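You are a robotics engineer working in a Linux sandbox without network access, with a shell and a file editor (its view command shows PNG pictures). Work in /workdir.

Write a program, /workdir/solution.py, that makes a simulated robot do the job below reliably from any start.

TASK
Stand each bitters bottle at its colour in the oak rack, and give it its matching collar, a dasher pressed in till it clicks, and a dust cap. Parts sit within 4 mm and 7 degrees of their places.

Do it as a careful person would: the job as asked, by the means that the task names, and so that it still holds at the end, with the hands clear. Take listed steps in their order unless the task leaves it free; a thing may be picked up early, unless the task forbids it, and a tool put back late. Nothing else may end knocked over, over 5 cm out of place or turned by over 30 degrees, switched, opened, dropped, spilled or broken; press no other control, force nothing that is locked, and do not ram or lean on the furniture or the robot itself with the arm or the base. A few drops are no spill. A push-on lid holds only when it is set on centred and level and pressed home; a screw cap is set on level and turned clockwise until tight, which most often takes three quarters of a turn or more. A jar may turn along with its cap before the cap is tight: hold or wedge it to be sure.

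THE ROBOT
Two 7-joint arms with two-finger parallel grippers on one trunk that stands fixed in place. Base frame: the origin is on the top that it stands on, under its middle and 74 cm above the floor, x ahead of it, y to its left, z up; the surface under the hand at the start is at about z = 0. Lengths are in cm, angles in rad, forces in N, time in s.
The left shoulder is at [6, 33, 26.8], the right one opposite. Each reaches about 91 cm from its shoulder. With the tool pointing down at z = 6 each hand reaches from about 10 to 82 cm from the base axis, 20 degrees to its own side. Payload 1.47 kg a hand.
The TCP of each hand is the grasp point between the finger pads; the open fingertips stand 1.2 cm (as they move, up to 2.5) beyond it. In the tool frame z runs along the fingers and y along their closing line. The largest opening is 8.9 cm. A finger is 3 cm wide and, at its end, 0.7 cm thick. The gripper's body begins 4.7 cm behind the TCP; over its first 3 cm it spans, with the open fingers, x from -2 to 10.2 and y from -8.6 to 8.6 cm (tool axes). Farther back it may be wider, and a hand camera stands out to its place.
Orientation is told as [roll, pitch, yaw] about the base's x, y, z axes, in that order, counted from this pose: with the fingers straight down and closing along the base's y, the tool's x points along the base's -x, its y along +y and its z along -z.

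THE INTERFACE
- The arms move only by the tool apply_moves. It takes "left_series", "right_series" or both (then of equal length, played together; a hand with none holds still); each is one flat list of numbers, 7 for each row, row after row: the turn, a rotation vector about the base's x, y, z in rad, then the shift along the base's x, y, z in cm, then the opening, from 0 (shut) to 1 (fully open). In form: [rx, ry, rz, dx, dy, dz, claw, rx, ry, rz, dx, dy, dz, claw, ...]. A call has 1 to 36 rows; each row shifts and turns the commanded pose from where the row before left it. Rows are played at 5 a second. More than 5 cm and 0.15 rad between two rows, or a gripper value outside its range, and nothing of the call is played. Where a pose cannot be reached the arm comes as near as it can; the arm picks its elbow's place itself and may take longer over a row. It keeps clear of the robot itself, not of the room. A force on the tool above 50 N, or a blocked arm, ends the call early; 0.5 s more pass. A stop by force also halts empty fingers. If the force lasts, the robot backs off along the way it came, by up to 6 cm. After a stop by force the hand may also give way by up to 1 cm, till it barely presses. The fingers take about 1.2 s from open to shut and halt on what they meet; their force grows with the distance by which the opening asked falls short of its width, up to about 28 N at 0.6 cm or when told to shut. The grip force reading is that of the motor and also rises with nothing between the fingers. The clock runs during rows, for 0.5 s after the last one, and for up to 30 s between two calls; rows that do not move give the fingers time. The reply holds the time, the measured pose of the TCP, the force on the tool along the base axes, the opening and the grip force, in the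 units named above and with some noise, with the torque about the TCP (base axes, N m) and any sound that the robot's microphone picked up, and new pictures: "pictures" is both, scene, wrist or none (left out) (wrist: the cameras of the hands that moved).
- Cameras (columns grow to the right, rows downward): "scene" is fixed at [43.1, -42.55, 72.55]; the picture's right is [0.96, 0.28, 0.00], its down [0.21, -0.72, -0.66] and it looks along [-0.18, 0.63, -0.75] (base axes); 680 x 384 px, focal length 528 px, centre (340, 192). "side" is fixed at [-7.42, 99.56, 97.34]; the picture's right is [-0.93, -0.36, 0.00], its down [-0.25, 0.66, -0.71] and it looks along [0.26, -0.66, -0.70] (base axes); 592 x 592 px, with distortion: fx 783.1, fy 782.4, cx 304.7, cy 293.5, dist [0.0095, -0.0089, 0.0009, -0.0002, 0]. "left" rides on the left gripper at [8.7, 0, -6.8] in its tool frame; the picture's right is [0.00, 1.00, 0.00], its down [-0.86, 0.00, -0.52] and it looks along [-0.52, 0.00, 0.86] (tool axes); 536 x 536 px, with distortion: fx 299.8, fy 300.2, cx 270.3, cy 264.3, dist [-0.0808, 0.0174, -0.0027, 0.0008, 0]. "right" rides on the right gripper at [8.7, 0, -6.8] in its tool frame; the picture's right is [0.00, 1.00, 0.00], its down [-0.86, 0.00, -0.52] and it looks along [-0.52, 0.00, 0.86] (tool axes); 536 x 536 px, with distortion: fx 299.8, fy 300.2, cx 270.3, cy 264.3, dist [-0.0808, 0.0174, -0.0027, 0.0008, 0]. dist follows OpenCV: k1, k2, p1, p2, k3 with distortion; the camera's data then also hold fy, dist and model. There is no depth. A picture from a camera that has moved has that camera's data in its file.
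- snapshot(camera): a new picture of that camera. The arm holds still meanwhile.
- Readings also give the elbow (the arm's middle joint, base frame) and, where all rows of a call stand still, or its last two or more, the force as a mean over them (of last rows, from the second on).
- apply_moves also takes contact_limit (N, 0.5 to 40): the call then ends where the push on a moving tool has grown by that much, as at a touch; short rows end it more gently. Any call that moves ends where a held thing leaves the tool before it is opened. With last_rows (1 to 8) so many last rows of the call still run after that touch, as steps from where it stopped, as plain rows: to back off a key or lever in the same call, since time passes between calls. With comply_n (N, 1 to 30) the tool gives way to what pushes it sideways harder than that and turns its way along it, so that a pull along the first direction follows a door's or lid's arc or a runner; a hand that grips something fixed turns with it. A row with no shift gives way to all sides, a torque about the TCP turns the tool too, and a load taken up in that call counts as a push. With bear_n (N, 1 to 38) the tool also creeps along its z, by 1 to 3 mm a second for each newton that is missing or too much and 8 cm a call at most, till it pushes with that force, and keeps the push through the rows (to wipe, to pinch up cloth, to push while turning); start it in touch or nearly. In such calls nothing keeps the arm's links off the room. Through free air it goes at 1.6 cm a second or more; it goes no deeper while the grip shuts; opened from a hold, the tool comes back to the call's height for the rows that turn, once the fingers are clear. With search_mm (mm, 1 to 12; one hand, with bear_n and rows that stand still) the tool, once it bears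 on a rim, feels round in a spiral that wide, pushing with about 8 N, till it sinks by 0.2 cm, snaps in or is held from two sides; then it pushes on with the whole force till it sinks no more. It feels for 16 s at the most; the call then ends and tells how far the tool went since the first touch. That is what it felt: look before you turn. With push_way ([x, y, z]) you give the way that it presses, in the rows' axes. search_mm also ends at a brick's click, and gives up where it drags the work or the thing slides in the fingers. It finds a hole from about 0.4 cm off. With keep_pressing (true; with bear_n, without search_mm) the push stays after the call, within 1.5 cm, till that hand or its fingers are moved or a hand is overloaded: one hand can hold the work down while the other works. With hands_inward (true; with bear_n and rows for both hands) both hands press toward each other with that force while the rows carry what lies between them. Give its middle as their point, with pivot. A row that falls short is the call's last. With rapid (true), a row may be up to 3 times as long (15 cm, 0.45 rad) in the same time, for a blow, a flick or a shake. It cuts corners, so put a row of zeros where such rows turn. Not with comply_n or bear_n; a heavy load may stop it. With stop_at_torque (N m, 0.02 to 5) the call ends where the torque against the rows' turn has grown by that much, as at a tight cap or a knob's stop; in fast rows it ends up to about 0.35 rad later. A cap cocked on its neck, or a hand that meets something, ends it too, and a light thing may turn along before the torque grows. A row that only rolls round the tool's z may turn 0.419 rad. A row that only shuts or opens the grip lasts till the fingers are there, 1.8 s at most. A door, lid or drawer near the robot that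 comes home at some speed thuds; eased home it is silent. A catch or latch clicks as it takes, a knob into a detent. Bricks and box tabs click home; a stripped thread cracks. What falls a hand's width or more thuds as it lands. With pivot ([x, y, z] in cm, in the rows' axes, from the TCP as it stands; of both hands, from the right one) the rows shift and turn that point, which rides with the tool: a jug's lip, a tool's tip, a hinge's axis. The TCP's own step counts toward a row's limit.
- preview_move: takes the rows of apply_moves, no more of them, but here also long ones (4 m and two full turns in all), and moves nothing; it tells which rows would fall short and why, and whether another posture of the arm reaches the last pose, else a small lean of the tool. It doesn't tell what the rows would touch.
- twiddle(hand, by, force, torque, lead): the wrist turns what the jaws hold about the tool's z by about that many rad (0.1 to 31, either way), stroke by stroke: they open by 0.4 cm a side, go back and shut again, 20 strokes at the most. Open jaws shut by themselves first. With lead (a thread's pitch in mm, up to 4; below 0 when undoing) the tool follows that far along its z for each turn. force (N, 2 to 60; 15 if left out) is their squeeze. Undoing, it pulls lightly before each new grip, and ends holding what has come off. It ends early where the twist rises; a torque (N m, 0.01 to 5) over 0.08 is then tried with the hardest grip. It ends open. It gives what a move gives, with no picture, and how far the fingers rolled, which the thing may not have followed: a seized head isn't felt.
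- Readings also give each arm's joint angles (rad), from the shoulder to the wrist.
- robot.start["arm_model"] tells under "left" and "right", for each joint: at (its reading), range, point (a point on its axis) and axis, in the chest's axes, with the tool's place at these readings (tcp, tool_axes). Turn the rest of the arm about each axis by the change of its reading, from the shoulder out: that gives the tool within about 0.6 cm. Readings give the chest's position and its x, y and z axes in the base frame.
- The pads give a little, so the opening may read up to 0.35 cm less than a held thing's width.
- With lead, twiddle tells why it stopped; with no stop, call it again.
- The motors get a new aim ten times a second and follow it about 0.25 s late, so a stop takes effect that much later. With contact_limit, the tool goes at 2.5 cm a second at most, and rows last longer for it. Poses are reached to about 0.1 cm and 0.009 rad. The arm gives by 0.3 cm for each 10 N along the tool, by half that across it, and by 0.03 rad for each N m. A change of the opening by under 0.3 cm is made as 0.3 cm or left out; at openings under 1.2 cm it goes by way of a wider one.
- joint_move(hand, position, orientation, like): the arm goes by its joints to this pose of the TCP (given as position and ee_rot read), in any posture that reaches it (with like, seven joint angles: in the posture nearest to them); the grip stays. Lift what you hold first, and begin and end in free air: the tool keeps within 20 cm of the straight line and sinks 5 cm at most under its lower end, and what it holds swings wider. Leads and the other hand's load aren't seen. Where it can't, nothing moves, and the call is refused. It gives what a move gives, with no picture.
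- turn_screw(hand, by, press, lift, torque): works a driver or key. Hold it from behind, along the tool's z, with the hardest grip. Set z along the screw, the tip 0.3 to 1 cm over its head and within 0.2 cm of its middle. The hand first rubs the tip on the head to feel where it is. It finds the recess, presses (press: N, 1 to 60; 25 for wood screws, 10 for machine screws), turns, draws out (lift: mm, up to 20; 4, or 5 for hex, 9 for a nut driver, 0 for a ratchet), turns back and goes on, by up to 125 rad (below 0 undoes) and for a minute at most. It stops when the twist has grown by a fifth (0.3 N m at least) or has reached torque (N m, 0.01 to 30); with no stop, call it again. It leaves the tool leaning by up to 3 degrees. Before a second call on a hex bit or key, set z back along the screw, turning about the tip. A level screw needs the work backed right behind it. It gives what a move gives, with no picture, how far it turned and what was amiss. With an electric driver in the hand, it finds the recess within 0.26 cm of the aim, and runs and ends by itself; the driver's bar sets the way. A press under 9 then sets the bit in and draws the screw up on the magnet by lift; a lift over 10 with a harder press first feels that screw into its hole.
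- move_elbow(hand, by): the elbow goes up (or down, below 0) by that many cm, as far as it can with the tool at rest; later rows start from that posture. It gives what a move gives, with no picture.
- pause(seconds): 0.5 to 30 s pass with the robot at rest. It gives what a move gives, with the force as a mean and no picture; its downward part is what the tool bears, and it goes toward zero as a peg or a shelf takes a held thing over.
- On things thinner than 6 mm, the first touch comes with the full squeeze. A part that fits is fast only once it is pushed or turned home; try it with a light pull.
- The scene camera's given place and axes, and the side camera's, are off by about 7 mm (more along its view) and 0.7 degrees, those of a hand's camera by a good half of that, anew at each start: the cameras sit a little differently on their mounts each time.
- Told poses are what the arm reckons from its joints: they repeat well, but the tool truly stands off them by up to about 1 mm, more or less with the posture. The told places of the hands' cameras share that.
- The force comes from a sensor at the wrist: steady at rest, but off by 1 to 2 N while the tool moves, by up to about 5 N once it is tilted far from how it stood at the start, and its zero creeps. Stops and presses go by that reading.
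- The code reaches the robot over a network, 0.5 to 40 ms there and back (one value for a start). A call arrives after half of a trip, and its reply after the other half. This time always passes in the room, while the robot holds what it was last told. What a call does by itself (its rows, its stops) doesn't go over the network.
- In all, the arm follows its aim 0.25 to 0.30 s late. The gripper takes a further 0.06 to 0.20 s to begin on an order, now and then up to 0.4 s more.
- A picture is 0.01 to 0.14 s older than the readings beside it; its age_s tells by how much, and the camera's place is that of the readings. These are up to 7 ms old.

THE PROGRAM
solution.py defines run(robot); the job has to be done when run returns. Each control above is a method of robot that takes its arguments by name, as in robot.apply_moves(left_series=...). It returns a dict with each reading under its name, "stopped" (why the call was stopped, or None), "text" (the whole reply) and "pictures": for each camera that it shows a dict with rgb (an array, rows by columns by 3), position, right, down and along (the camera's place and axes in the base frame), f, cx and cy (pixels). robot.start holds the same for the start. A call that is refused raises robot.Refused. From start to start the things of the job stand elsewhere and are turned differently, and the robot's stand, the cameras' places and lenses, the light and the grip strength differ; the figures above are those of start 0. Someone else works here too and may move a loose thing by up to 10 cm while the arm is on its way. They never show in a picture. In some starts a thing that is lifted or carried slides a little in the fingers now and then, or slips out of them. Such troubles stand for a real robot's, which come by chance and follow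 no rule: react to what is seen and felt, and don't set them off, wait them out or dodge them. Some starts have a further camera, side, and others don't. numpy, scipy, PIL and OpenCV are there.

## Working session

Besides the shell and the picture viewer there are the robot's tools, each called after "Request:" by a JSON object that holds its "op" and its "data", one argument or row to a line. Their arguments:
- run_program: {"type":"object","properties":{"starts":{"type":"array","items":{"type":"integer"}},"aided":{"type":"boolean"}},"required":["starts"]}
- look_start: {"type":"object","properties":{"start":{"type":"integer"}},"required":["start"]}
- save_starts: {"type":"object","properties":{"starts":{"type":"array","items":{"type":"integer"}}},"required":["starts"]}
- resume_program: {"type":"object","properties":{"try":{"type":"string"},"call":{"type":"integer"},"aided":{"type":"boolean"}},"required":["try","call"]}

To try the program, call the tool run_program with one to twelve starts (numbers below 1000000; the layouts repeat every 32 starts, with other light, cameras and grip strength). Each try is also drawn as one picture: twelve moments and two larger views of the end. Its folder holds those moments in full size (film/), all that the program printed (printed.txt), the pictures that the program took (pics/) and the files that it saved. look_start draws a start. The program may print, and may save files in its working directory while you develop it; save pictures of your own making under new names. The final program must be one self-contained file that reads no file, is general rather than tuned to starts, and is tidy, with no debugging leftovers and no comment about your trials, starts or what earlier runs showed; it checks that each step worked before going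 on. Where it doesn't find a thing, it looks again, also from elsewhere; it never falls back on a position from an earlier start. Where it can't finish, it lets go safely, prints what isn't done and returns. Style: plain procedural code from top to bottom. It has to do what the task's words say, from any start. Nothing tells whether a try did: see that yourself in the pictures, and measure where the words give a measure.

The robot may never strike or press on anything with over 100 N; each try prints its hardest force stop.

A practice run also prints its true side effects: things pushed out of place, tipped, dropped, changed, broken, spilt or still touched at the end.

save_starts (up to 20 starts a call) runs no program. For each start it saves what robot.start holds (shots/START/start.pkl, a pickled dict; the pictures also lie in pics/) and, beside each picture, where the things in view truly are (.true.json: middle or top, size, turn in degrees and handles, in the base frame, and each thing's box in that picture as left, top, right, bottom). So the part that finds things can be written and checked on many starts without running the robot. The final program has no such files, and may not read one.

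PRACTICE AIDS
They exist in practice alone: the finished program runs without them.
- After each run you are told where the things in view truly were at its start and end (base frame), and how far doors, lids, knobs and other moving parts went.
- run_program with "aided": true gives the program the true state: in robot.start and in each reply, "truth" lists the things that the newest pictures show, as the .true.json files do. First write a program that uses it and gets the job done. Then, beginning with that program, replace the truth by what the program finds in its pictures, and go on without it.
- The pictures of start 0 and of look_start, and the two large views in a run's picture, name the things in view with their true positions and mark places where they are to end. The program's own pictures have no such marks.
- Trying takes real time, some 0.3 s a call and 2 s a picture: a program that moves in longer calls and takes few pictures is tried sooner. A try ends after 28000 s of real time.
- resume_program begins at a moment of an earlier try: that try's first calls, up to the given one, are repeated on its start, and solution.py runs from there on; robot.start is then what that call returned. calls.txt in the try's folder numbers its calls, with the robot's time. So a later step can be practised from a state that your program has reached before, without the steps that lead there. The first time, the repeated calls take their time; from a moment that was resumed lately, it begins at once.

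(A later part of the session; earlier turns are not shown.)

```bash
cd /workdir/dev && cat src/30_camera.py src/35_shapes.py src/40_match.py
```

```text
# ---------------------------------------------------------------- the hand camera


def gripper_boxes(opening):
    """The gripper as boxes in the tool's axes, each by two corners; the pads come first."""
    half, tip = opening / 2, fingertip(opening)
    boxes = []
    for low, high in [((-1.5, half, tip - 3.9), (1.5, half + 0.75, tip)),
                      ((-0.8, half + 0.4, tip - 3.9), (0.8, half + 1.35, tip - 1.3)),
                      ((-1.6, half + 0.4, tip - 5.4), (1.6, half + 2.0, tip - 3.9)),
                      ((-0.8, half, tip - 7.0), (0.8, half + 3.7, tip - 5.2)),
                      ((-0.8, 0, tip - 9.0), (0.8, min(half + 5.1, 8.6), tip - 6.4))]:
        boxes += [(low, high), ((low[0], -high[1], low[2]), (high[0], -low[1], high[2]))]
    return np.array(boxes + [((-2.2, -5.3, -8.0), (2.2, 5.3, -4.7)), ((-3.8, -5.3, -16.0), (3.8, 5.3, -8.0)),
                             ((-4.3, -4.3, -26.0), (4.3, 4.3, -16.0)), ((-5.8, -1.8, -12.0), (-3.8, 1.8, -7.7)),
                             ((6.9, -1.7, -9.8), (10.7, 1.7, -5.8)), ((3.8, -1.0, -12.2), (7.5, 1.0, -8.5))])


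def fingertip(opening):
    """How far the fingertips stand beyond the TCP."""
    return np.sqrt(5.5 ** 2 - (opening / 2 - 0.9) ** 2) - 2.99


def mounted(view, error):
    """The true pose of a view's camera, given the six errors of its mount."""
    return view.tool @ pose_of(CAMERA_PLACE + error[:3], CAMERA_AXES @ turn(error[3:]))


def pixels(view, points):
    """Where points lie in a picture; those behind the camera come to lie far outside."""
    local = (points - view.camera[:3, 3]) @ view.camera[:3, :3]
    depth = np.maximum(local[..., 2], 1e-3)
    x, y = local[..., 0] / depth, local[..., 1] / depth
    k1, k2, p1, p2, k3 = view.dist
    square = np.minimum(x * x + y * y, 2.0)
    stretch = 1 + square * (k1 + square * (k2 + square * k3)) + 2 * p1 * y.clip(-1, 1) + 2 * p2 * x.clip(-1, 1)
    flat = np.stack([x * stretch + p2 * square, y * stretch + p1 * square], -1)
    return (flat * view.focal + view.centre).clip(-3000, 3000)


def sample(image, at):
    """An image's values at pixels; zero outside it."""
    flat = at.reshape(-1, 2).astype(np.float32)
    padded = np.resize(flat, (len(flat) // 1024 + 1, 1024, 2))
    values = cv2.remap(image, padded, None, cv2.INTER_LINEAR)
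    return values.reshape(-1, *image.shape[2:])[:len(flat)].reshape(at.shape[:-1] + image.shape[2:])


def paint_out(image, view, points, margin):
    """Clears what a convex body covers in a view, and so many pixels round it."""
    hull = cv2.convexHull(pixels(view, points).reshape(-1, 2).astype(np.int32))
    cv2.fillConvexPoly(image, hull, 0)
    cv2.polylines(image, [hull], True, 0, 2 * margin + 1)


def view_of(picture, place, opening):
    """A picture made ready: its colours freed of cast and exposure, and the gripper marked as hiding."""
    rgb = picture['rgb'].astype(np.float32)
    upper = rgb[:440:4, ::4].reshape(-1, 3)
    low = upper.min(1)
    pale = upper[(low > np.percentile(low, 70)) & (low > 0.65 * upper.max(1))]
    if len(pale) > 100:
        job.white = np.median(pale, axis=0)
    axes = Rotation.from_matrix(np.array([picture['right'], picture['down'], picture['along']]).T).as_matrix()
    view = Record(rgb=rgb / job.white, tool=pose_of(place, axes @ CAMERA_AXES.T), maps={},
                  focal=np.array([picture['f'], picture.get('fy', picture['f'])]),
                  centre=np.array([picture['cx'], picture['cy']]) - 0.5,
                  dist=np.array(picture.get('dist', np.zeros(5))), clear=np.ones(rgb.shape[:2], np.float32))
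    view.camera = mounted(view, job.mount)
    for low, high in gripper_boxes(opening)[:10]:
        paint_out(view.clear, view, carried(view.tool, grid(*zip(low, high))), 2)
    view.clear[int(0.92 * len(rgb)):] = 0
    view.clear[:3] = view.clear[:, :3] = view.clear[:, -3:] = 0
    return view


def photograph():
    play([job.aim], pictures='wrist')
    return view_of(job.reply['pictures'][job.hand], reading('position'), reading('grip_width'))


def matched_rays(views):
    """Pairs of sight lines that show the same spot: two view numbers and two directions in the cameras' axes."""
    sift, found, pairs = cv2.SIFT_create(1500, contrastThreshold=0.012), [], []
    for view in views:
        grey = (200 * view.rgb.mean(2)).clip(0, 255).astype(np.uint8)
        spots, marks = sift.detectAndCompute(grey, view.clear.astype(np.uint8))
        flat = (np.array([spot.pt for spot in spots]) - 0.25 - view.centre) / view.focal
        flat = cv2.undistortPoints(flat[:, None], np.eye(3), view.dist)[:, 0]
        found.append((unit(np.c_[flat, np.ones(len(flat))]), np.sqrt(marks / (marks.sum(1, keepdims=True) + 1))))
    for i, (rays, marks) in enumerate(found):
        for j, (other_rays, other_marks) in enumerate(found[:i]):
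            likeness = marks @ other_marks.T
            best = np.argmax(likeness, axis=1)
            second, first = (1 - np.partition(likeness, -2, axis=1)[:, -2:]).T
            pairs += [(i, j, *rays[k], *other_rays[best[k]]) for k in np.flatnonzero(first < 0.56 * second)]
    return np.array(pairs)


def crossings(error, views, pairs):
    """For pairs of sight lines: by how many pixels they miss, where they cross, and how far off that is."""
    cameras = np.array([mounted(view, error) for view in views])
    one, other = cameras[pairs[:, 0].astype(int)], cameras[pairs[:, 1].astype(int)]
    a = np.einsum('nij,nj->ni', one[:, :3, :3], pairs[:, 2:5])
    b = np.einsum('nij,nj->ni', other[:, :3, :3], pairs[:, 5:8])
    between, across = other[:, :3, 3] - one[:, :3, 3], np.cross(a, b)
    square = (across ** 2).sum(1) + 1e-12
    ranges = np.stack([(np.cross(between, ray) * across).sum(1) / square for ray in (b, a)], 1)
    miss = (between * unit(across)).sum(1) / (norm(ranges, axis=1) + 1e-9) * views[0].focal[0]
    return miss, one[:, :3, 3] + a * ranges[:, :1], ranges


def calibrate(views):
    """Finds how the camera sits on its mount: sight lines must meet, and those to the table at its height."""
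    pairs, error = matched_rays(views), np.zeros(6)
    miss, spots, ranges = crossings(error, views, pairs)
    pairs = pairs[(abs(miss) < 14) & (ranges.min(1) > 10) & (ranges.max(1) < 60) & (spots[:, 2] > -2.5)]

    def faults(error, on_table):
        miss, spots, _ = crossings(error, views, pairs)
        return np.r_[miss, 1.5 * spots[on_table, 2], error / [1, 1, 1, 0.02, 0.02, 0.02]]

    on_table = np.zeros(len(pairs), bool)
    for scale in (3, 0.6, 0.5):
        error = least_squares(faults, error, args=(on_table,), loss='cauchy', f_scale=scale).x
        miss, spots, _ = crossings(error, views, pairs)
        on_table = (abs(spots[:, 2]) < 0.5) & (abs(miss) < 1) & (scale < 1)
    job.mount = error
    for view in views:
        view.camera = mounted(view, error)
    return (abs(miss) < 1).sum() > 60


# ---------------------------------------------------------------- shapes


def circle(radius, middle, count):
    """Points round a level circle, with their directions."""
    angles = np.arange(count) * 2 * np.pi / count
    outward = np.c_[np.cos(angles), np.sin(angles), 0 * angles]
    return np.c_[middle + radius * outward, np.cross(UP, outward)]


def stroke(start, end, count):
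    """Points along a straight edge, with their directions."""
    step = np.subtract(end, start)
    return np.c_[start + np.outer((np.arange(count) + 0.5) / count, step), np.tile(unit(step), (count, 1))]


def rectangle(middle, size):
    corners = middle + np.array([[1, 1, 0], [-1, 1, 0], [-1, -1, 0], [1, -1, 0]]) * [size[0] / 2, size[1] / 2, 0]
    return np.vstack([stroke(a, b, int(1.5 * norm(b - a)) + 1) for a, b in zip(corners, np.roll(corners, 1, 0))])


def round_shape(section):
    corners = np.array([row[:2] for row in section], float)
    sides = list(zip(corners, np.roll(corners, -1, 0), [row[2] for row in section]))
    solid = np.zeros((800, 320), np.uint8)
    cv2.fillPoly(solid, [np.round((corners + [0, 5]) * 40).astype(np.int32)], 1)
    gap = (cv2.distanceTransform(1 - solid, cv2.DIST_L2, 5) - cv2.distanceTransform(solid, cv2.DIST_L2, 5)) / 40
    rims = [circle(a[0], a[1] * UP, int(8 + 14 * min(a[0], 2))) for a, _, marks in sides if 'r' in marks]
    paint = [circle(r, z * UP, 14)[:, :3] for a, b, marks in sides if 'p' in marks
             for r, z in (0.7 * a + 0.3 * b, 0.3 * a + 0.7 * b)]
    centre = (corners[:, 1].min() + corners[:, 1].max()) / 2
    return Record(corners=corners, nearness=np.maximum(FAR - gap, 0), edges=np.vstack(rims), paint=np.vstack(paint),
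                  walls=[(a, b) for a, b, marks in sides if 'w' in marks], middle=centre * UP,
                  radius=norm(corners - [0, centre], axis=1).max())


def block_shape(kind):
    size = BLOCKS[kind]
    edges = [rectangle(size[2] * UP, size)]
    if kind == 'rack':
        edges += [circle(2.22, hole, 30) for hole in RACK_HOLES] + [rectangle(at, (4.4, 1.8)) for at in RACK_LABELS]
    return Record(edges=np.vstack(edges), paint=np.zeros((0, 3)), walls=[], middle=size[2] / 2 * UP,
                  radius=norm(size) / 2)


SHAPES = {**{kind: round_shape(rows) for kind, rows in SECTIONS.items()}, **{kind: block_shape(kind) for kind in BLOCKS}}


def thing_at(kind, tone, pose, beside=()):
    """A thing of the room, with those beside it that may hide some of it."""
    return Record(kind=kind, tone=tone, pose=pose, beside=list(beside), score=0.0, views=[])


def twin(thing):
    return Record(**vars(thing))


def middle(thing):
    return carried(thing.pose, SHAPES[thing.kind].middle)


def flipped(thing):
    """The same round thing, taken the other way up."""
    over = pose_of(2 * SHAPES[thing.kind].middle, turn([np.pi, 0, 0]))
    return Record(**{**vars(thing), 'pose': thing.pose @ over})


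def own_gap(kind, local):
    """How far points, given in a shape's axes, are from it; below zero inside."""
    if kind in BLOCKS:
        beyond = abs(local - SHAPES[kind].middle) - BLOCKS[kind] / 2
        return norm(np.maximum(beyond, 0), axis=-1) + np.minimum(beyond.max(-1), 0)
    at = np.stack([np.hypot(local[..., 0], local[..., 1]), local[..., 2] + 5], -1)
    return FAR - sample(SHAPES[kind].nearness, 40 * at)


def gap_to(thing, points):
    return own_gap(thing.kind, carried(inv(thing.pose), points))


def neighbours(spot, things):
    return [thing for thing in things if gap_to(thing, spot) < (5 if thing.kind in BLOCKS else 2.5)]


def depth_of(kind, rise):
    """How far a round thing reaches below its origin when its axis rises by this angle."""
    return (SHAPES[kind].corners @ [np.cos(rise), -np.sin(rise)]).max()


def outline(thing, view):
    """What a view should show of a thing: edge points, their directions, and points that bear its colour."""
    shape, eye = SHAPES[thing.kind], carried(inv(thing.pose), view.camera[:3, 3])
    edges = [shape.edges]
    for (r0, z0), (r1, z1) in shape.walls:
        share = (r0 + (r1 - r0) / (z1 - z0) * (eye[2] - z0)) / (np.hypot(eye[0], eye[1]) + 1e-9)
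        for side in (-1, 1) if abs(share) < 0.95 else ():
            out = heading(np.arctan2(eye[1], eye[0]) + side * np.arccos(share))
            edges.append(stroke(r0 * out + z0 * UP, r1 * out + z1 * UP, int(3 + 2.5 * abs(z1 - z0))))

    def in_sight(points):
        rays = carried(thing.pose, points[:, None] + unit(eye - points)[:, None] * SIGHT[:, None])
        return np.min([gap_to(other, rays).min(1, initial=FAR) for other in [thing] + thing.beside], axis=0) > -0.06

    edges = np.vstack(edges)
    edges, paint = edges[in_sight(edges[:, :3])], shape.paint[in_sight(shape.paint)]
    return carried(thing.pose, edges[:, :3]), edges[:, 3:] @ thing.pose[:3, :3].T, carried(thing.pose, paint)


# ---------------------------------------------------------------- matching shapes to pictures


def toned(rgb, tone):
    """How much each pixel has of a colour, from 0 to 1."""
    hue, tolerance, dull, vivid, dark, bright = TONES[tone]
    h, s, v = cv2.split(cv2.cvtColor(rgb, cv2.COLOR_RGB2HSV))
    inside = [(tolerance - abs((h - hue + 180) % 360 - 180)) / 6, (s - dull) / 0.12, (vivid - s) / 0.12,
              (v - dark) / 0.15, (bright - v) / 0.15]
    return (np.min(inside, axis=0) + 0.5).clip(0, 1)


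def grain(rgb, faint):
    """The direction of edges as cosine and sine of twice their angle, fading out for edges below faint."""
    smooth = cv2.GaussianBlur(rgb, (0, 0), 0.7)
    dx, dy = cv2.Sobel(smooth, -1, 1, 0, scale=1 / 8), cv2.Sobel(smooth, -1, 0, 1, scale=1 / 8)
    xx, yy, xy = (dx * dx).mean(2), (dy * dy).mean(2), (dx * dy).mean(2)
    return np.dstack([yy - xx, -2 * xy]) / (xx + yy + faint ** 2)[..., None]


def layer(view, name):
    """A view's map of edges, of how busy it is, or of a colour outside the rack's label; made once."""
    if name not in view.maps:
        if name == 'edges':
            view.maps[name] = grain(view.rgb, 0.025)
        elif name == 'busy':
            view.maps[name] = cv2.GaussianBlur(norm(grain(view.rgb, 0.05), axis=2), (0, 0), 3)
        else:
            view.maps[name] = toned(view.rgb, name)
            if name in job.holes:
                label = RACK_LABELS[job.holes[name]] + grid([-2.35, 2.35], [-1.05, 1.05], [0])
                paint_out(view.maps[name], view, carried(job.blocks['rack'].pose, label), 1)
    return view.maps[name]


def doubled(way):
    x, y = np.moveaxis(unit(way), -1, 0)
    return np.stack([x * x - y * y, 2 * x * y], -1)


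def in_view(view, spot, known):
    around = spot + grid([-0.7, 0.7], [-0.7, 0.7], [0])
    ray = spot + np.outer(np.arange(1, 15, 0.7), unit(view.camera[:3, 3] - spot))
    return sample(view.clear, pixels(view, around)).mean() > 0.7 and all(gap_to(thing, ray).min() > 0 for thing in known)


def showing(views, spot, count, known=()):
    """The nearest views that have a spot in sight, past the known things."""
    good = [view for view in views if in_view(view, spot, known)]
    return sorted(good, key=lambda view: norm(view.camera[:3, 3] - spot))[:count]


def agreement(thing, views, shifts=np.zeros((1, 3))):
    """How well the views show a thing, from 0 to 1, for each of some shifts of it."""
    def moved(view, points):
        at = pixels(view, points)
        return at + np.einsum('mk,knd->mnd', shifts, pixels(view, points + 0.1 * np.eye(3)[:, None]) - at) * 10

    scores = []
    for view in views:
        points, ways, paint = outline(thing, view)
        at, spots = moved(view, points), moved(view, paint)
        along = doubled(pixels(view, points + 0.02 * ways) - pixels(view, points))
        seen, bare = sample(view.clear, at), sample(view.clear, spots)
        score = ((sample(layer(view, 'edges'), at) * along).sum(2) * seen).sum(1) / np.maximum(seen.sum(1) + 3, 28)
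        if len(paint) > 3:
            halo = circle(SHAPES[thing.kind].radius + 0.6, 0, 12)[:, :3] @ view.camera[:3, :3].T + middle(thing)
            colour = (sample(layer(view, thing.tone), spots) * bare).sum(1) / (bare.sum(1) + 0.5)
            colour *= 1 - sample(layer(view, thing.tone), moved(view, halo)).mean(1) ** 2
            weight = 0.25 if thing.kind == 'dasher' else 0.5
            score = (1 - weight) * score + weight * colour
        scores.append(score)
    best = np.sort(scores, axis=0)[len(scores) // 3:]
    return best.mean(0) if len(scores) else np.zeros(len(shifts))


def refine(thing, views, give, axes=np.eye(3), home=None):
    """Draws a thing's outline onto the edges in the views. It gives so much from home along and about these axes."""
    start = thing.pose if home is None else home
    centre = carried(start, SHAPES[thing.kind].middle)
    change = np.r_[(middle(thing) - centre) @ axes, 0, 0, 0]
    for reach in (0.3, 0.2, 0.12, 0.08, 0.08):
        normal, pull = np.diag(1 / np.square(give)), -change / np.square(give)
        for view in views:
            points, ways, _ = outline(thing, view)
            at = pixels(view, points)
            across = unit(pixels(view, points + 0.02 * ways) - at) @ [[0, 1], [-1, 0]]
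            span = max(1.5, reach * view.focal[0] / norm(view.camera[:3, 3] - centre))
            steps = np.arange(-int(4 * span) - 4, int(4 * span) + 5) / 4
            probes = at[:, None] + across[:, None] * steps[:, None]
            colours = sample(view.rgb, probes)
            contrast, steps = norm(colours[:, 8:] - colours[:, :-8], axis=2), steps[4:-4]
            peak = np.argmax(contrast * np.exp(-0.4 * (steps / span) ** 2), axis=1)
            good = (peak > 0) & (peak < len(steps) - 1) & (sample(view.clear, probes).min(1) > 0.5)
            trust = good * np.minimum(contrast.max(1) / 0.25, 1) ** 2 / (1 + (2.5 * steps[peak] / span) ** 2)
            moves = [way + 0 * points for way in axes.T] + [np.cross(way, points - centre) for way in axes.T]
            slopes = np.array([((pixels(view, points + 0.01 * move) - at) * across).sum(1) * 100 for move in moves])
            normal += 0.3 * (slopes * trust) @ slopes.T
            pull += 0.3 * (slopes * trust) @ steps[peak]
        change += np.linalg.solve(normal, pull)
        spin = turn(axes @ change[3:])
        thing.pose = pose_of(centre + axes @ change[:3] + spin @ (start[:3, 3] - centre), spin @ start[:3, :3])
    thing.score = float(agreement(thing, views)[0])
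    return thing


def slide(thing, views, reach, step=0.1, ways=np.eye(3)[:2]):
    """Moves a thing along some directions to where the views show it best."""
    steps = np.arange(-round(reach / step), round(reach / step) + 1) * step
    shifts = grid(*[steps] * len(ways)) @ ways
    scores = agreement(thing, views, shifts)
    best = np.argmax(scores - 0.02 * norm(shifts, axis=1))
    thing.pose, thing.score = shifted(thing.pose, shifts[best]), float(scores[best])
    return thing


def locate(thing, views, give, reach, ways, axes=np.eye(3)):
    """A thing as the views show it near its pose: right there, unless it plainly lies farther along these ways."""
    near = refine(twin(thing), views, give, axes)
    far = refine(slide(twin(thing), views, reach, ways=ways), views, give, axes, thing.pose)
    return far if far.score > near.score + 0.07 else near


def upright(thing):
    return abs(thing.pose[2, 2]) > 0.98


def sharpen(thing, views):
    """Refines a thing at rest: one that stands can only shift, one that lies can also turn and rock."""
    return refine(thing, views, STANDING if upright(thing) else LYING)


def right_way(cap, views):
    """How surely a cap's open end is where its pose has it: above zero if so. The bore looks darker than its rim."""
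    votes = 0
    for sign, end in ((1, cap.pose), (-1, flipped(cap).pose)):
        bore, rim = (carried(end, circle(radius, 0, 10)[:, :3]) for radius in (0.15, 0.62))
        for view in views:
            ray = view.camera[:3, 3] - end[:3, 3]
            facing = -unit(ray) @ end[:3, 2]
            sight = bore[:, None] + unit(ray) * SIGHT[:, None]
            if facing > 0.25 and sample(view.clear, pixels(view, rim)).min() > 0.9 and all(
                    gap_to(other, sight).min() > 0 for other in cap.beside):
                dark, light = (np.median(sample(view.rgb, pixels(view, points))) for points in (bore, rim))
                votes += sign * np.clip((0.75 - dark / light) * 5, -1, 1) * min(1, facing * 30 / norm(ray))
    return votes


def righted(thing, views):
    """A cap with its open end where the views show it; any other thing as it is."""
    if thing.kind == 'cap' and right_way(thing, views) < 0:
        return sharpen(slide(flipped(thing), views, 0.2), views)
    return thing


def supports(kind, spot):
    """The heights of what a thing near this spot may rest on."""
    rack, board = (gap_to(job.blocks[block], np.array([spot[0], spot[1], 0.9])) for block in BLOCKS)
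    floors = [(0, min(rack, board) > -0.85), (BLOCKS['board'][2], board < 0.6), (BLOCKS['rack'][2], rack < 0.6),
              (SEATS['bottle'], kind == 'bottle' and rack < 0)]
    return [height for height, near in floors if near]


def settle(kind, tone, spot, views, reach, known):
    """The way of resting near a spot in which the views show a thing best."""
    views, trials = showing(views, spot, 6, known), []
    beside = neighbours(spot, known)
    for rise in RESTS[kind]:
        count = 1 if abs(rise) > 1.5 else 8 if (kind, rise) in (('collar', 0), ('cap', 0)) else 16
        for floor in supports(kind, spot):
            for bearing in np.arange(count) * np.pi / 8:
                axes = axes_along(heading(bearing, rise))
                x, y, _ = spot - axes @ SHAPES[kind].middle
                trial = thing_at(kind, tone, pose_of([x, y, floor + depth_of(kind, rise)], axes), beside)
                trials.append(slide(trial, views, reach, 0.2))
        if count == 1 and max(trial.score for trial in trials) > 0.75:
            break
    best = sorted(trials, key=lambda trial: -trial.score)[:3]
    return righted(max((sharpen(trial, views) for trial in best), key=lambda trial: trial.score), views)
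```

```bash
cd /workdir/dev && cat src/45_find.py src/50_plan.py
```

```text
# ---------------------------------------------------------------- finding things on the table


def overhead(views, name, z, hiding=()):
    """A map of the level z, by x and y: the median of what the views show there, where two or more do."""
    points = grid(MAP_X, MAP_Y, [z]).reshape(len(MAP_X), len(MAP_Y), 3)
    layers, count = [], 0
    for view in views:
        at = pixels(view, points)
        seen = sample(view.clear, at)[..., None] > 0.9
        for block in hiding:
            eye, top = view.camera[:3, 3], BLOCKS[block.kind][2] - 0.05
            if z < top:
                seen &= gap_to(block, points + (eye - points) * (top - z) / (eye[2] - z))[..., None] > 0
        values = sample(view.rgb if name == 'rgb' else layer(view, name), at)
        layers.append(np.where(seen, values.reshape(*seen.shape[:2], -1), np.float32(99)))
        count = count + seen
    ranked = np.sort(layers, axis=0)
    low, high = (np.take_along_axis(ranked, rank[None], 0)[0] for rank in (np.maximum(count - 1, 0) // 2, count // 2))
    return np.where(count > 1, (low + high) / 2, np.float32(0)).squeeze()


def find_block(kind, views):
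    """The rack or the board, by its edges and the colour of its top, at any turn."""
    size, edges = BLOCKS[kind], SHAPES[kind].edges
    picture = overhead(views, 'rgb', size[2])
    layers = np.dstack([cv2.GaussianBlur(grain(picture, 0.012), (0, 0), 0.7),
                        toned(picture, 'oak' if kind == 'rack' else 'pale')])
    rim = int(size[0] * 0.6 / CELL)
    layers = cv2.copyMakeBorder(layers, rim, rim, rim, rim, cv2.BORDER_CONSTANT)
    top, best = grid(np.arange(-0.46, 0.47, 0.02), np.arange(-0.4, 0.41, 0.05), [1]) * size, (-1,)
    for bearing in np.arange(0, 2 * np.pi if kind == 'rack' else np.pi, 0.03):
        axes, pattern = yawed(bearing), np.zeros((2 * rim + 1, 2 * rim + 1, 3), np.float32)
        rows, columns = np.round((edges[:, :3] @ axes.T)[:, :2] / CELL + rim).astype(int).T
        pattern[rows, columns, :2] = doubled((edges[:, 3:] @ axes.T)[:, 1::-1]) / len(edges)
        rows, columns = np.round((top @ axes.T)[:, :2] / CELL + rim).astype(int).T
        pattern[rows, columns, 2] = 0.5 / len(top)
        _, score, _, (column, row) = cv2.minMaxLoc(cv2.matchTemplate(layers, pattern, cv2.TM_CCORR))
        best = max(best, (score, MAP_X[row], MAP_Y[column], bearing))
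    return refine(thing_at(kind, 'oak', pose_of([best[1], best[2], 0], yawed(best[3]))), views, FLAT)


def rack_colours(views):
    """The number of the rack's hole for each colour, read from the labels."""
    patch, votes = grid(np.arange(-1.8, 1.9, 0.3), [-0.6, 0, 0.6], [0]), 0
    for view in views:
        at = pixels(view, carried(job.blocks['rack'].pose, RACK_LABELS[:, None] + patch))
        votes += np.array([(toned(sample(view.rgb, at), colour) * sample(view.clear, at)).mean(1) for colour in COLOURS])
    return dict(zip(COLOURS, linear_sum_assignment(votes, maximize=True)[1]))


def peaks(views, name, heights, blur, known, count):
    """The spots where the views agree most on a colour or on being busy, away from known things."""
    maps = np.array([cv2.GaussianBlur(level, (0, 0), blur / CELL) - cv2.GaussianBlur(level, (0, 0), (2 + blur) / CELL)
                     for level in (overhead(views, name, z, job.blocks.values()) for z in heights)])
    points = np.moveaxis(grid(MAP_X, MAP_Y, heights).reshape(len(MAP_X), len(MAP_Y), -1, 3), 2, 0)
    x, y, z = np.moveaxis(points, -1, 0)
    maps[(column_gap(x, y, z) < 1) | (x > job.sheet + 3) | (y < job.fence - 2)] = 0
    for thing in known:
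        maps[gap_to(thing, points) < (0.3 if thing.kind in BLOCKS else min(2 * blur, 1.2))] = 0
    spots = []
    while len(spots) < count and maps.max() > 0.08:
        spots.append(points[np.unravel_index(np.argmax(maps), maps.shape)])
        maps[norm((points - spots[-1])[..., :2], axis=-1) < 2.6 * blur + 0.4] = 0
    return spots


def overlaps(thing, others):
    """Whether a thing takes the place of one of the others, or lies right over a part."""
    core = carried(thing.pose, 0.7 * SHAPES[thing.kind].edges[:, :3] + 0.3 * SHAPES[thing.kind].middle)
    return any((gap_to(other, core) < 0).mean() > 0.2
               or other.kind not in BLOCKS and apart(middle(other), middle(thing)) < 1.3 for other in others)


def find_loose(kind, tone, count, views, known):
    """Up to count things of one kind and colour that are not among the known ones."""
    name, heights, blur, reach = SEARCHES[kind]
    found = []
    for spot in peaks(views, name or tone, heights, blur, known, count + 9):
        if not any(gap_to(other, spot) < 0 for other in found if other.score > SURE[kind]):
            found.append(settle(kind, tone, spot, views, reach, known + found))
        kept = []
        for thing in sorted(found, key=lambda thing: -thing.score):
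            doubted = any(other.kind == kind and apart(middle(other), middle(thing)) < 2 for other in job.doubted)
            if thing.score > (SURE if doubted else LIKELY)[kind] and not overlaps(thing, known + kept):
                kept.append(thing)
        found = kept[:count]
        if len(found) == count and found[-1].score > SURE[kind] + 0.06:
            break
    return found


def find_standing_dashers(views):
    found = []
    for hole in carried(job.blocks['board'].pose, BOARD_HOLES):
        near = showing(views, hole + UP, 5)
        dasher = thing_at('dasher', 'cork', pose_of(hole, np.eye(3)), [job.blocks['board']])
        found.append(sharpen(slide(dasher, near, 0.4, 0.2), near))
    return [dasher for dasher in found if dasher.score > 0.33]


# ---------------------------------------------------------------- planning ways and holds


@lru_cache(None)
def skin(opening, boxes=16):
    """Points on the first so many boxes of the gripper; a fourth number tells how much room each needs besides."""
    points = []
    for number, (low, high) in enumerate(gripper_boxes(opening)[:boxes]):
        step, room = (0.5, 0) if number < 4 else (1.0, 0.2) if number < 10 else (1.5, 0.6)
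        box = grid(*[np.linspace(a, b, int(np.ceil((b - a) / step)) + 1) for a, b in zip(low, high)])
        box = box[((box == low) | (box == high)).any(1)]
        points.append(np.c_[box, np.full(len(box), room)])
    return np.vstack(points)


def laden(hold):
    """Points on the gripper and on the part that it holds."""
    rings = np.vstack([circle(r, z * UP, 10)[:, :3] for r, z in SHAPES[hold.part.kind].corners])
    return np.vstack([skin(hold.size), np.c_[carried(hold.grip, rings), np.zeros(len(rings))]])


def everything(but=None):
    things = [*job.blocks.values(), *job.loose, *(part for stack in job.stacks.values() for part in stack)]
    return [thing for thing in things if thing is not but]


def spread_out(poses, points):
    """The x, y and z of points of the gripper, for each of some poses of the tool."""
    poses = np.array(poses)
    return np.moveaxis(points[:, :3] @ poses[:, :3, :3].transpose(0, 2, 1) + poses[:, None, :3, 3], -1, 0)


def column_gap(x, y, z):
    bulge = np.clip((z - 18) / 6, 0, 1)
    return np.min([np.hypot(x - px, y - py) - radius - wider * bulge for px, py, radius, wider in COLUMNS], axis=0)


def room_at(poses, body, things):
    """For each pose of the tool, the least gap between points of the gripper and the room."""
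    x, y, z = points = spread_out(poses, body)
    sheet, next_door = (job.sheet + 0.575 * z - x) * 0.867, np.maximum(y - job.fence, z - TALLEST)
    gaps = np.min([z, sheet, next_door, column_gap(x, y, z)], axis=0)
    for thing in things:
        (cx, cy, cz), reach = middle(thing), SHAPES[thing.kind].radius + FAR
        near = (abs(x - cx) < reach) & (abs(y - cy) < reach) & (z < cz + min(reach, 8.5))
        if near.any():
            gaps[near] = np.minimum(gaps[near], gap_to(thing, points[:, near].T))
    return np.minimum((gaps - body[:, 3]).min(1), FAR)


def cramp(tools):
    """For poses of the tool, the cost of being near a column, which the robot shuns by about 2 cm."""
    short = np.maximum(0, 3 - column_gap(*spread_out(tools, skin(3.0, 14)[::5])).min(1))
    return np.where(short < 2, short ** 2, np.inf)


def strain(pose):
    """How awkward a pose is for the arm: zero when easy, infinite when plainly out of reach."""
    bearing, _, _, lean_x, lean_y, spin = round_base(pose)
    along = pose[:3, 2]
    outward = unit(heading(bearing) - (heading(bearing) @ along) * along)
    wrist = pose[:3, 3] - 24.7 * along - 7.6 * outward - job.base - 26.8 * UP
    span, free = norm(wrist), norm([wrist[0], wrist[1], max(0, wrist[2])])
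    if free < 11.5 or span > 63.5 or abs(spin - np.pi) > np.pi - 0.35:
        return np.inf
    return (0.25 * max(0, 18 - free) + 0.15 * max(0, span - 58) + 0.6 * max(0, abs(spin - np.pi) - 2)
            + 0.5 * abs(lean_x) + 0.8 * np.hypot(lean_x, lean_y))


def whim():
    """A chance cost that grows with each miss, so that a failed plan isn't simply made again."""
    return job.misses * job.dice.random() / 2


def raised(pose, height, body):
    """A pose lifted to a height, and taken out from a column that would be in the way there."""
    x, y, _, _ = min(COLUMNS, key=lambda column: apart(column, pose[:3, 3]))
    rise, out = max(0, height - pose[2, 3]), unit([pose[0, 3] - x, pose[1, 3] - y, 0])
    poses = [shifted(pose, rise * (UP + slope * out)) for slope in (0, 0.15, 0.3, 0.5)]
    return poses[np.argmax(np.minimum(column_gap(*spread_out(poses, body)).min(1), 4.5))]


def route(start, end, body, things):
    """Ways from one pose to another that pass clear of the things: up, across and down. None if there are none."""
    def gaps_along(ways):
        return room_at([way(t) for way in ways for t in np.linspace(0, 1, int(1.5 * length(way)) + 8)], body, things)

    bearing, _, _, _, _, spin = (round_base(start) + round_base(end)) / 2
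    aside = pose_of(job.base + 33 * heading(bearing) + 27 * UP, yawed(bearing - spin) @ DOWNWARD)
    lowest = TALLEST - 1 - min((body[:, :3] @ pose[2, :3]).min() for pose in (start, end))
    for height, stops in [(height, []) for height in np.arange(lowest, 34, 2.5)] + [(22, [aside]), (28, [aside])]:
        corners = [raised(start, height, body), *stops, raised(end, height, body)]
        across = [arc(a, b) for a, b in zip(corners, corners[1:])]
        gaps = gaps_along(across)
        if gaps.min() > 1.5 or (height > 20 and gaps.min() > min(gaps[0], gaps[-1], 1.0) - 0.1):
            slopes = [gaps_along([line(low, high)]) for low, high in ((start, corners[0]), (end, corners[-1]))
                      if apart(low[:3, 3], high[:3, 3]) > 0]
            if all(gaps.min() > min(gaps[0], 0.8) - 0.15 for gaps in slopes):
                return [line(start, corners[0]), *across, line(corners[-1], end)]
    return None


def backed(pose, distance):
    return shifted(pose, -distance * pose[:3, 2])


def tool_axes(closing, along):
    return np.array([np.cross(closing, along), closing, along]).T


def stances(part):
    """The ways for the jaws to stand round a part: the tool's axes, the width, and the line that the pads touch."""
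    axis, found = part.pose[:3, 2], []
    level = job.blocks['board'].pose[:3, 0] if upright(part) else unit(np.cross(axis, UP))
    for size, low, high in GRIPS[part.kind]:
        for roll, slant in grid(np.arange(24) * np.pi / 12, np.arange(-12, 12) * np.pi / 12):
            closing = turn(roll * axis) @ level
            found.append((tool_axes(closing, turn(slant * closing) @ -axis), size, np.linspace(low, high, 12)))
    if part.kind in ('collar', 'cap') and not upright(part):
        centre = SHAPES[part.kind].middle[2]
        for side, slant in grid([-1, 1], np.arange(-4, 5) * np.pi / 12):
            along = turn(slant * axis) @ np.cross(axis, level)
            found.append((tool_axes(side * axis, along * np.sign(-along[2])), 2 * centre, np.full(12, centre)))
    return [(axes, size, touch) for axes, size, touch in found if axes[2, 2] < -0.45 and abs(axes[2, 1]) < 0.55]


def holds(part, pose):
    """The holds on a part in a pose that leave the fingers room. A grip is that pose in the tool's axes."""
    body, found = thing_at(part.kind, part.tone, pose), []
    others = [thing for thing in everything(but=part)
              if norm(middle(thing) - middle(part)) < SHAPES[thing.kind].radius + 9]
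    aside, depth = grid(np.arange(-5, 6) * 0.35, [-0.2, 0.05, 0.22, 0.4, 0.7, 1.0]).T[..., None]
    for axes, size, touch in stances(body):
        centre, axis, spread = carried(pose, touch.mean() * UP), pose[:3, 2] @ axes, touch - touch.mean()
        places = centre - aside * axes[:, 0] + (depth - fingertip(size)) * axes[:, 2]
        tools, slant = np.array([pose_of(place, axes) for place in places]), np.arccos(-axis[2].clip(-1, 1))
        on_pad = (abs(spread * axis[0] + aside) < 1.42) & (spread * axis[2] < depth)
        cover = on_pad.mean(1) * (np.ptp(touch) or np.minimum(depth[:, 0] + 0.2, 1.8 - abs(aside[:, 0])))
        costs = (strain(tools[len(tools) // 2]) + cramp(tools) + 0.4 * abs(aside[:, 0]) + (size > 3) + whim()
                 + 1.2 * np.maximum(0, 1.3 - cover) + 0.3 * slant + 2 * np.clip(slant - 0.85, 0, 0.5))
        usable = (cover > 0.5) & np.isfinite(costs)
        if usable.any():
            tools, costs = tools[usable], costs[usable]
            fingers = skin(size + 0.5, 4)[:, :3] @ axes.T + tools[:, None, :3, 3]
            shut = gap_to(body, fingers).min(1) > 0.1
            costs += sum(0.6 * np.maximum(0, 1.8 - gap_to(other, fingers).min(1))
                         for other in others if other.kind not in BLOCKS)
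            for spare, dearer in ((1.4, 0), (0.6, 0.5)):
                gaps = np.minimum(room_at(tools, skin(size + spare, 4), others), room_at(tools, skin(size, 4), others))
                found += [Record(part=part, tool=tool, grip=inv(tool) @ pose, size=size, opening=size + spare,
                                 stance=axes.tobytes(), cost=cost + dearer + 2.5 * max(0, 0.3 - gap))
                          for tool, cost, gap, good in zip(tools, costs, gaps, shut) if good and gap > 0.1]
    return found


def seat_poses(seat):
    """The poses in which a part may go onto its seat, each with a cost."""
    return [(0, pose_of(seat, yawed(spin))) for spin in np.arange(24) * np.pi / 12]


def free_spot(part):
    spots = grid(np.arange(20, 39, 2), np.arange(job.fence + 12, 30, 2), [1])
    rings = spots[:, None] + np.vstack([circle(radius, 0, 16)[:, :3] for radius in (2.5, 5, 7.5)])
    crowding = sum((gap_to(thing, rings) < 1) @ np.repeat([9, 3, 1], 16) for thing in everything(but=part))
    return spots[np.argmin(crowding + 0.3 * norm(spots - OPEN_SPOT, axis=1))]


def resting_poses(part):
    """The poses in which a part may be put down on a free spot, or a dasher in a free hole, each with a cost."""
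    spot, poses = free_spot(part), []
    for cost, rise in enumerate(LAY_DOWN[part.kind]):
        for bearing, roll in grid(np.arange(1 if rise > 1.5 else 8) * np.pi / 4, np.arange(24) * np.pi / 12):
            axes = axes_along(heading(bearing, rise)) @ yawed(roll)
            x, y, _ = spot - axes @ SHAPES[part.kind].middle
            facing_away = 1 - axes[:, 2] @ unit(spot - job.base)
            poses.append((0.5 * (cost + facing_away), pose_of([x, y, depth_of(part.kind, rise)], axes)))
    for hole in carried(job.blocks['board'].pose, BOARD_HOLES) if part.kind == 'dasher' else ():
        if all(gap_to(thing, hole + 0.5 * UP) > 2 for thing in job.loose if thing is not part):
            poses += seat_poses(hole)
    return poses


def endings(hold, goals, room):
    """The poses of the tool that bring a held part to a goal and leave the gripper so much room, best first."""
    tools, spin = [(cost, pose @ inv(hold.grip)) for cost, pose in goals], round_base(hold.tool)[5]
    tools = [(cost + strain(tool) + 0.1 * abs(round_base(tool)[5] - spin), tool)
             for cost, tool in tools if tool[2, 2] < -0.2 and abs(tool[2, 1]) < 0.3]
    tools = sorted([entry for entry in tools if entry[0] < np.inf], key=lambda entry: entry[0])[:24]
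    if not tools:
        return []
    poses, others = [shifted(tool, SLACK[hold.part.kind] * UP) for _, tool in tools], everything(but=hold.part)
    gaps = np.minimum(room_at(poses, skin(hold.size), others), room_at(poses, skin(hold.opening), others))
    order = np.argsort([cost for cost, _ in tools] + np.maximum(0, 0.6 - gaps))
    return [tools[k][1] for k in order if gaps[k] > room]


def plan_move(part, goals, lift):
    """A hold on a part with which it can be taken to a goal, arriving so high above it. None if there is none."""
    poses = [part.pose] + ([flipped(part).pose] if part.kind == 'collar' and not upright(part) else [])
    tries, asked, others = Counter(), 0, everything(but=part)
    for hold in sorted((hold for pose in poses for hold in holds(part, pose)), key=lambda hold: hold.cost):
        tries[hold.stance] += 1
        if tries[hold.stance] > 20 or asked > 60:
            continue
        approach = [backed(hold.tool, distance) for distance in (HOVER, 2.5, 1, 0)]
        ends = room_at(approach, skin(hold.opening), others).min() > 0.1 and endings(hold, goals, 0.1)
        if not ends:
            continue
        tries[hold.stance], asked = 99, asked + 1
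        hold.there = route(job.aim, approach[0], skin(hold.opening), everything())
        if not hold.there or not in_reach(hold.there + [line(approach[0], backed(hold.tool, -0.3))]):
            continue
        for end in ends[:4]:
            back = route(hold.tool, shifted(end, lift * UP), laden(hold), others)
            if back and in_reach([*hold.there, line(approach[0], hold.tool), *back[:-1],
                                  line(back[-1](0), shifted(end, -2 * UP))]):
                hold.up = back[0](1)[:3, 3] - hold.tool[:3, 3]
                return hold
    return None


def freedom(points, things):
    """How well a part with these points lies in the open."""
    return (sum(min(gap_to(thing, points + 0.1 * UP).min(), 1.8) for thing in things)
            + min(column_gap(*points.T).min(), 7) - 0.15 * apart(points.mean(0), OPEN_SPOT))


def shoves(part):
    """Poses of the shut fingertips, each with a way to push a part clear from behind or to roll it; best first."""
    rim, others = carried(part.pose, SHAPES[part.kind].edges[:, :3]), everything(but=part)
    axis, centre, moves, found = part.pose[:3, 2], middle(part) * [1, 1, 0], [], []
    for bearing in np.arctan2(axis[1], axis[0]) + np.arange(8) * np.pi / 4:
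        behind = centre + (((rim - centre) @ heading(bearing)).min() - 1.9) * heading(bearing)
        moves.append((behind + (rim[:, 2].min() + 0.4) * UP, bearing, 5.0, 4.5))
        if not upright(part) and abs(heading(bearing) @ axis) < 0.1:
            moves.append((centre + rim[:, 2].max() * UP, bearing, 3.0, 1.5))
    for spot, bearing, travel, shift in moves:
        ahead = heading(bearing)
        gain = np.mean([freedom(rim + share * shift * ahead, others) for share in (0.5, 1)]) - freedom(rim, others)
        for yaw, lean, aside in grid([0, np.pi], np.arange(-3, 4) * 0.3, [-0.4, 0, 0.4]) if gain > 0 else ():
            axes = yawed(bearing + yaw) @ turn([lean, 0, 0]) @ DOWNWARD
            tool = pose_of(spot + aside * np.cross(ahead, UP) - axes @ [0, -0.75 * np.sign(lean), fingertip(0)], axes)
            poses = [backed(tool, HOVER), *(shifted(tool, share * travel * ahead) for share in (0, 0.3, 0.6, 1))]
            cost = strain(tool) + 2 * cramp(poses).max() + abs(aside) - 2 * gain + whim()
            if cost < np.inf and room_at(poses, skin(0), others).min() > 0.05:
                found.append((cost, tool, travel * ahead))
    return [(tool, way) for _, tool, way in sorted(found, key=lambda entry: entry[0])]
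```

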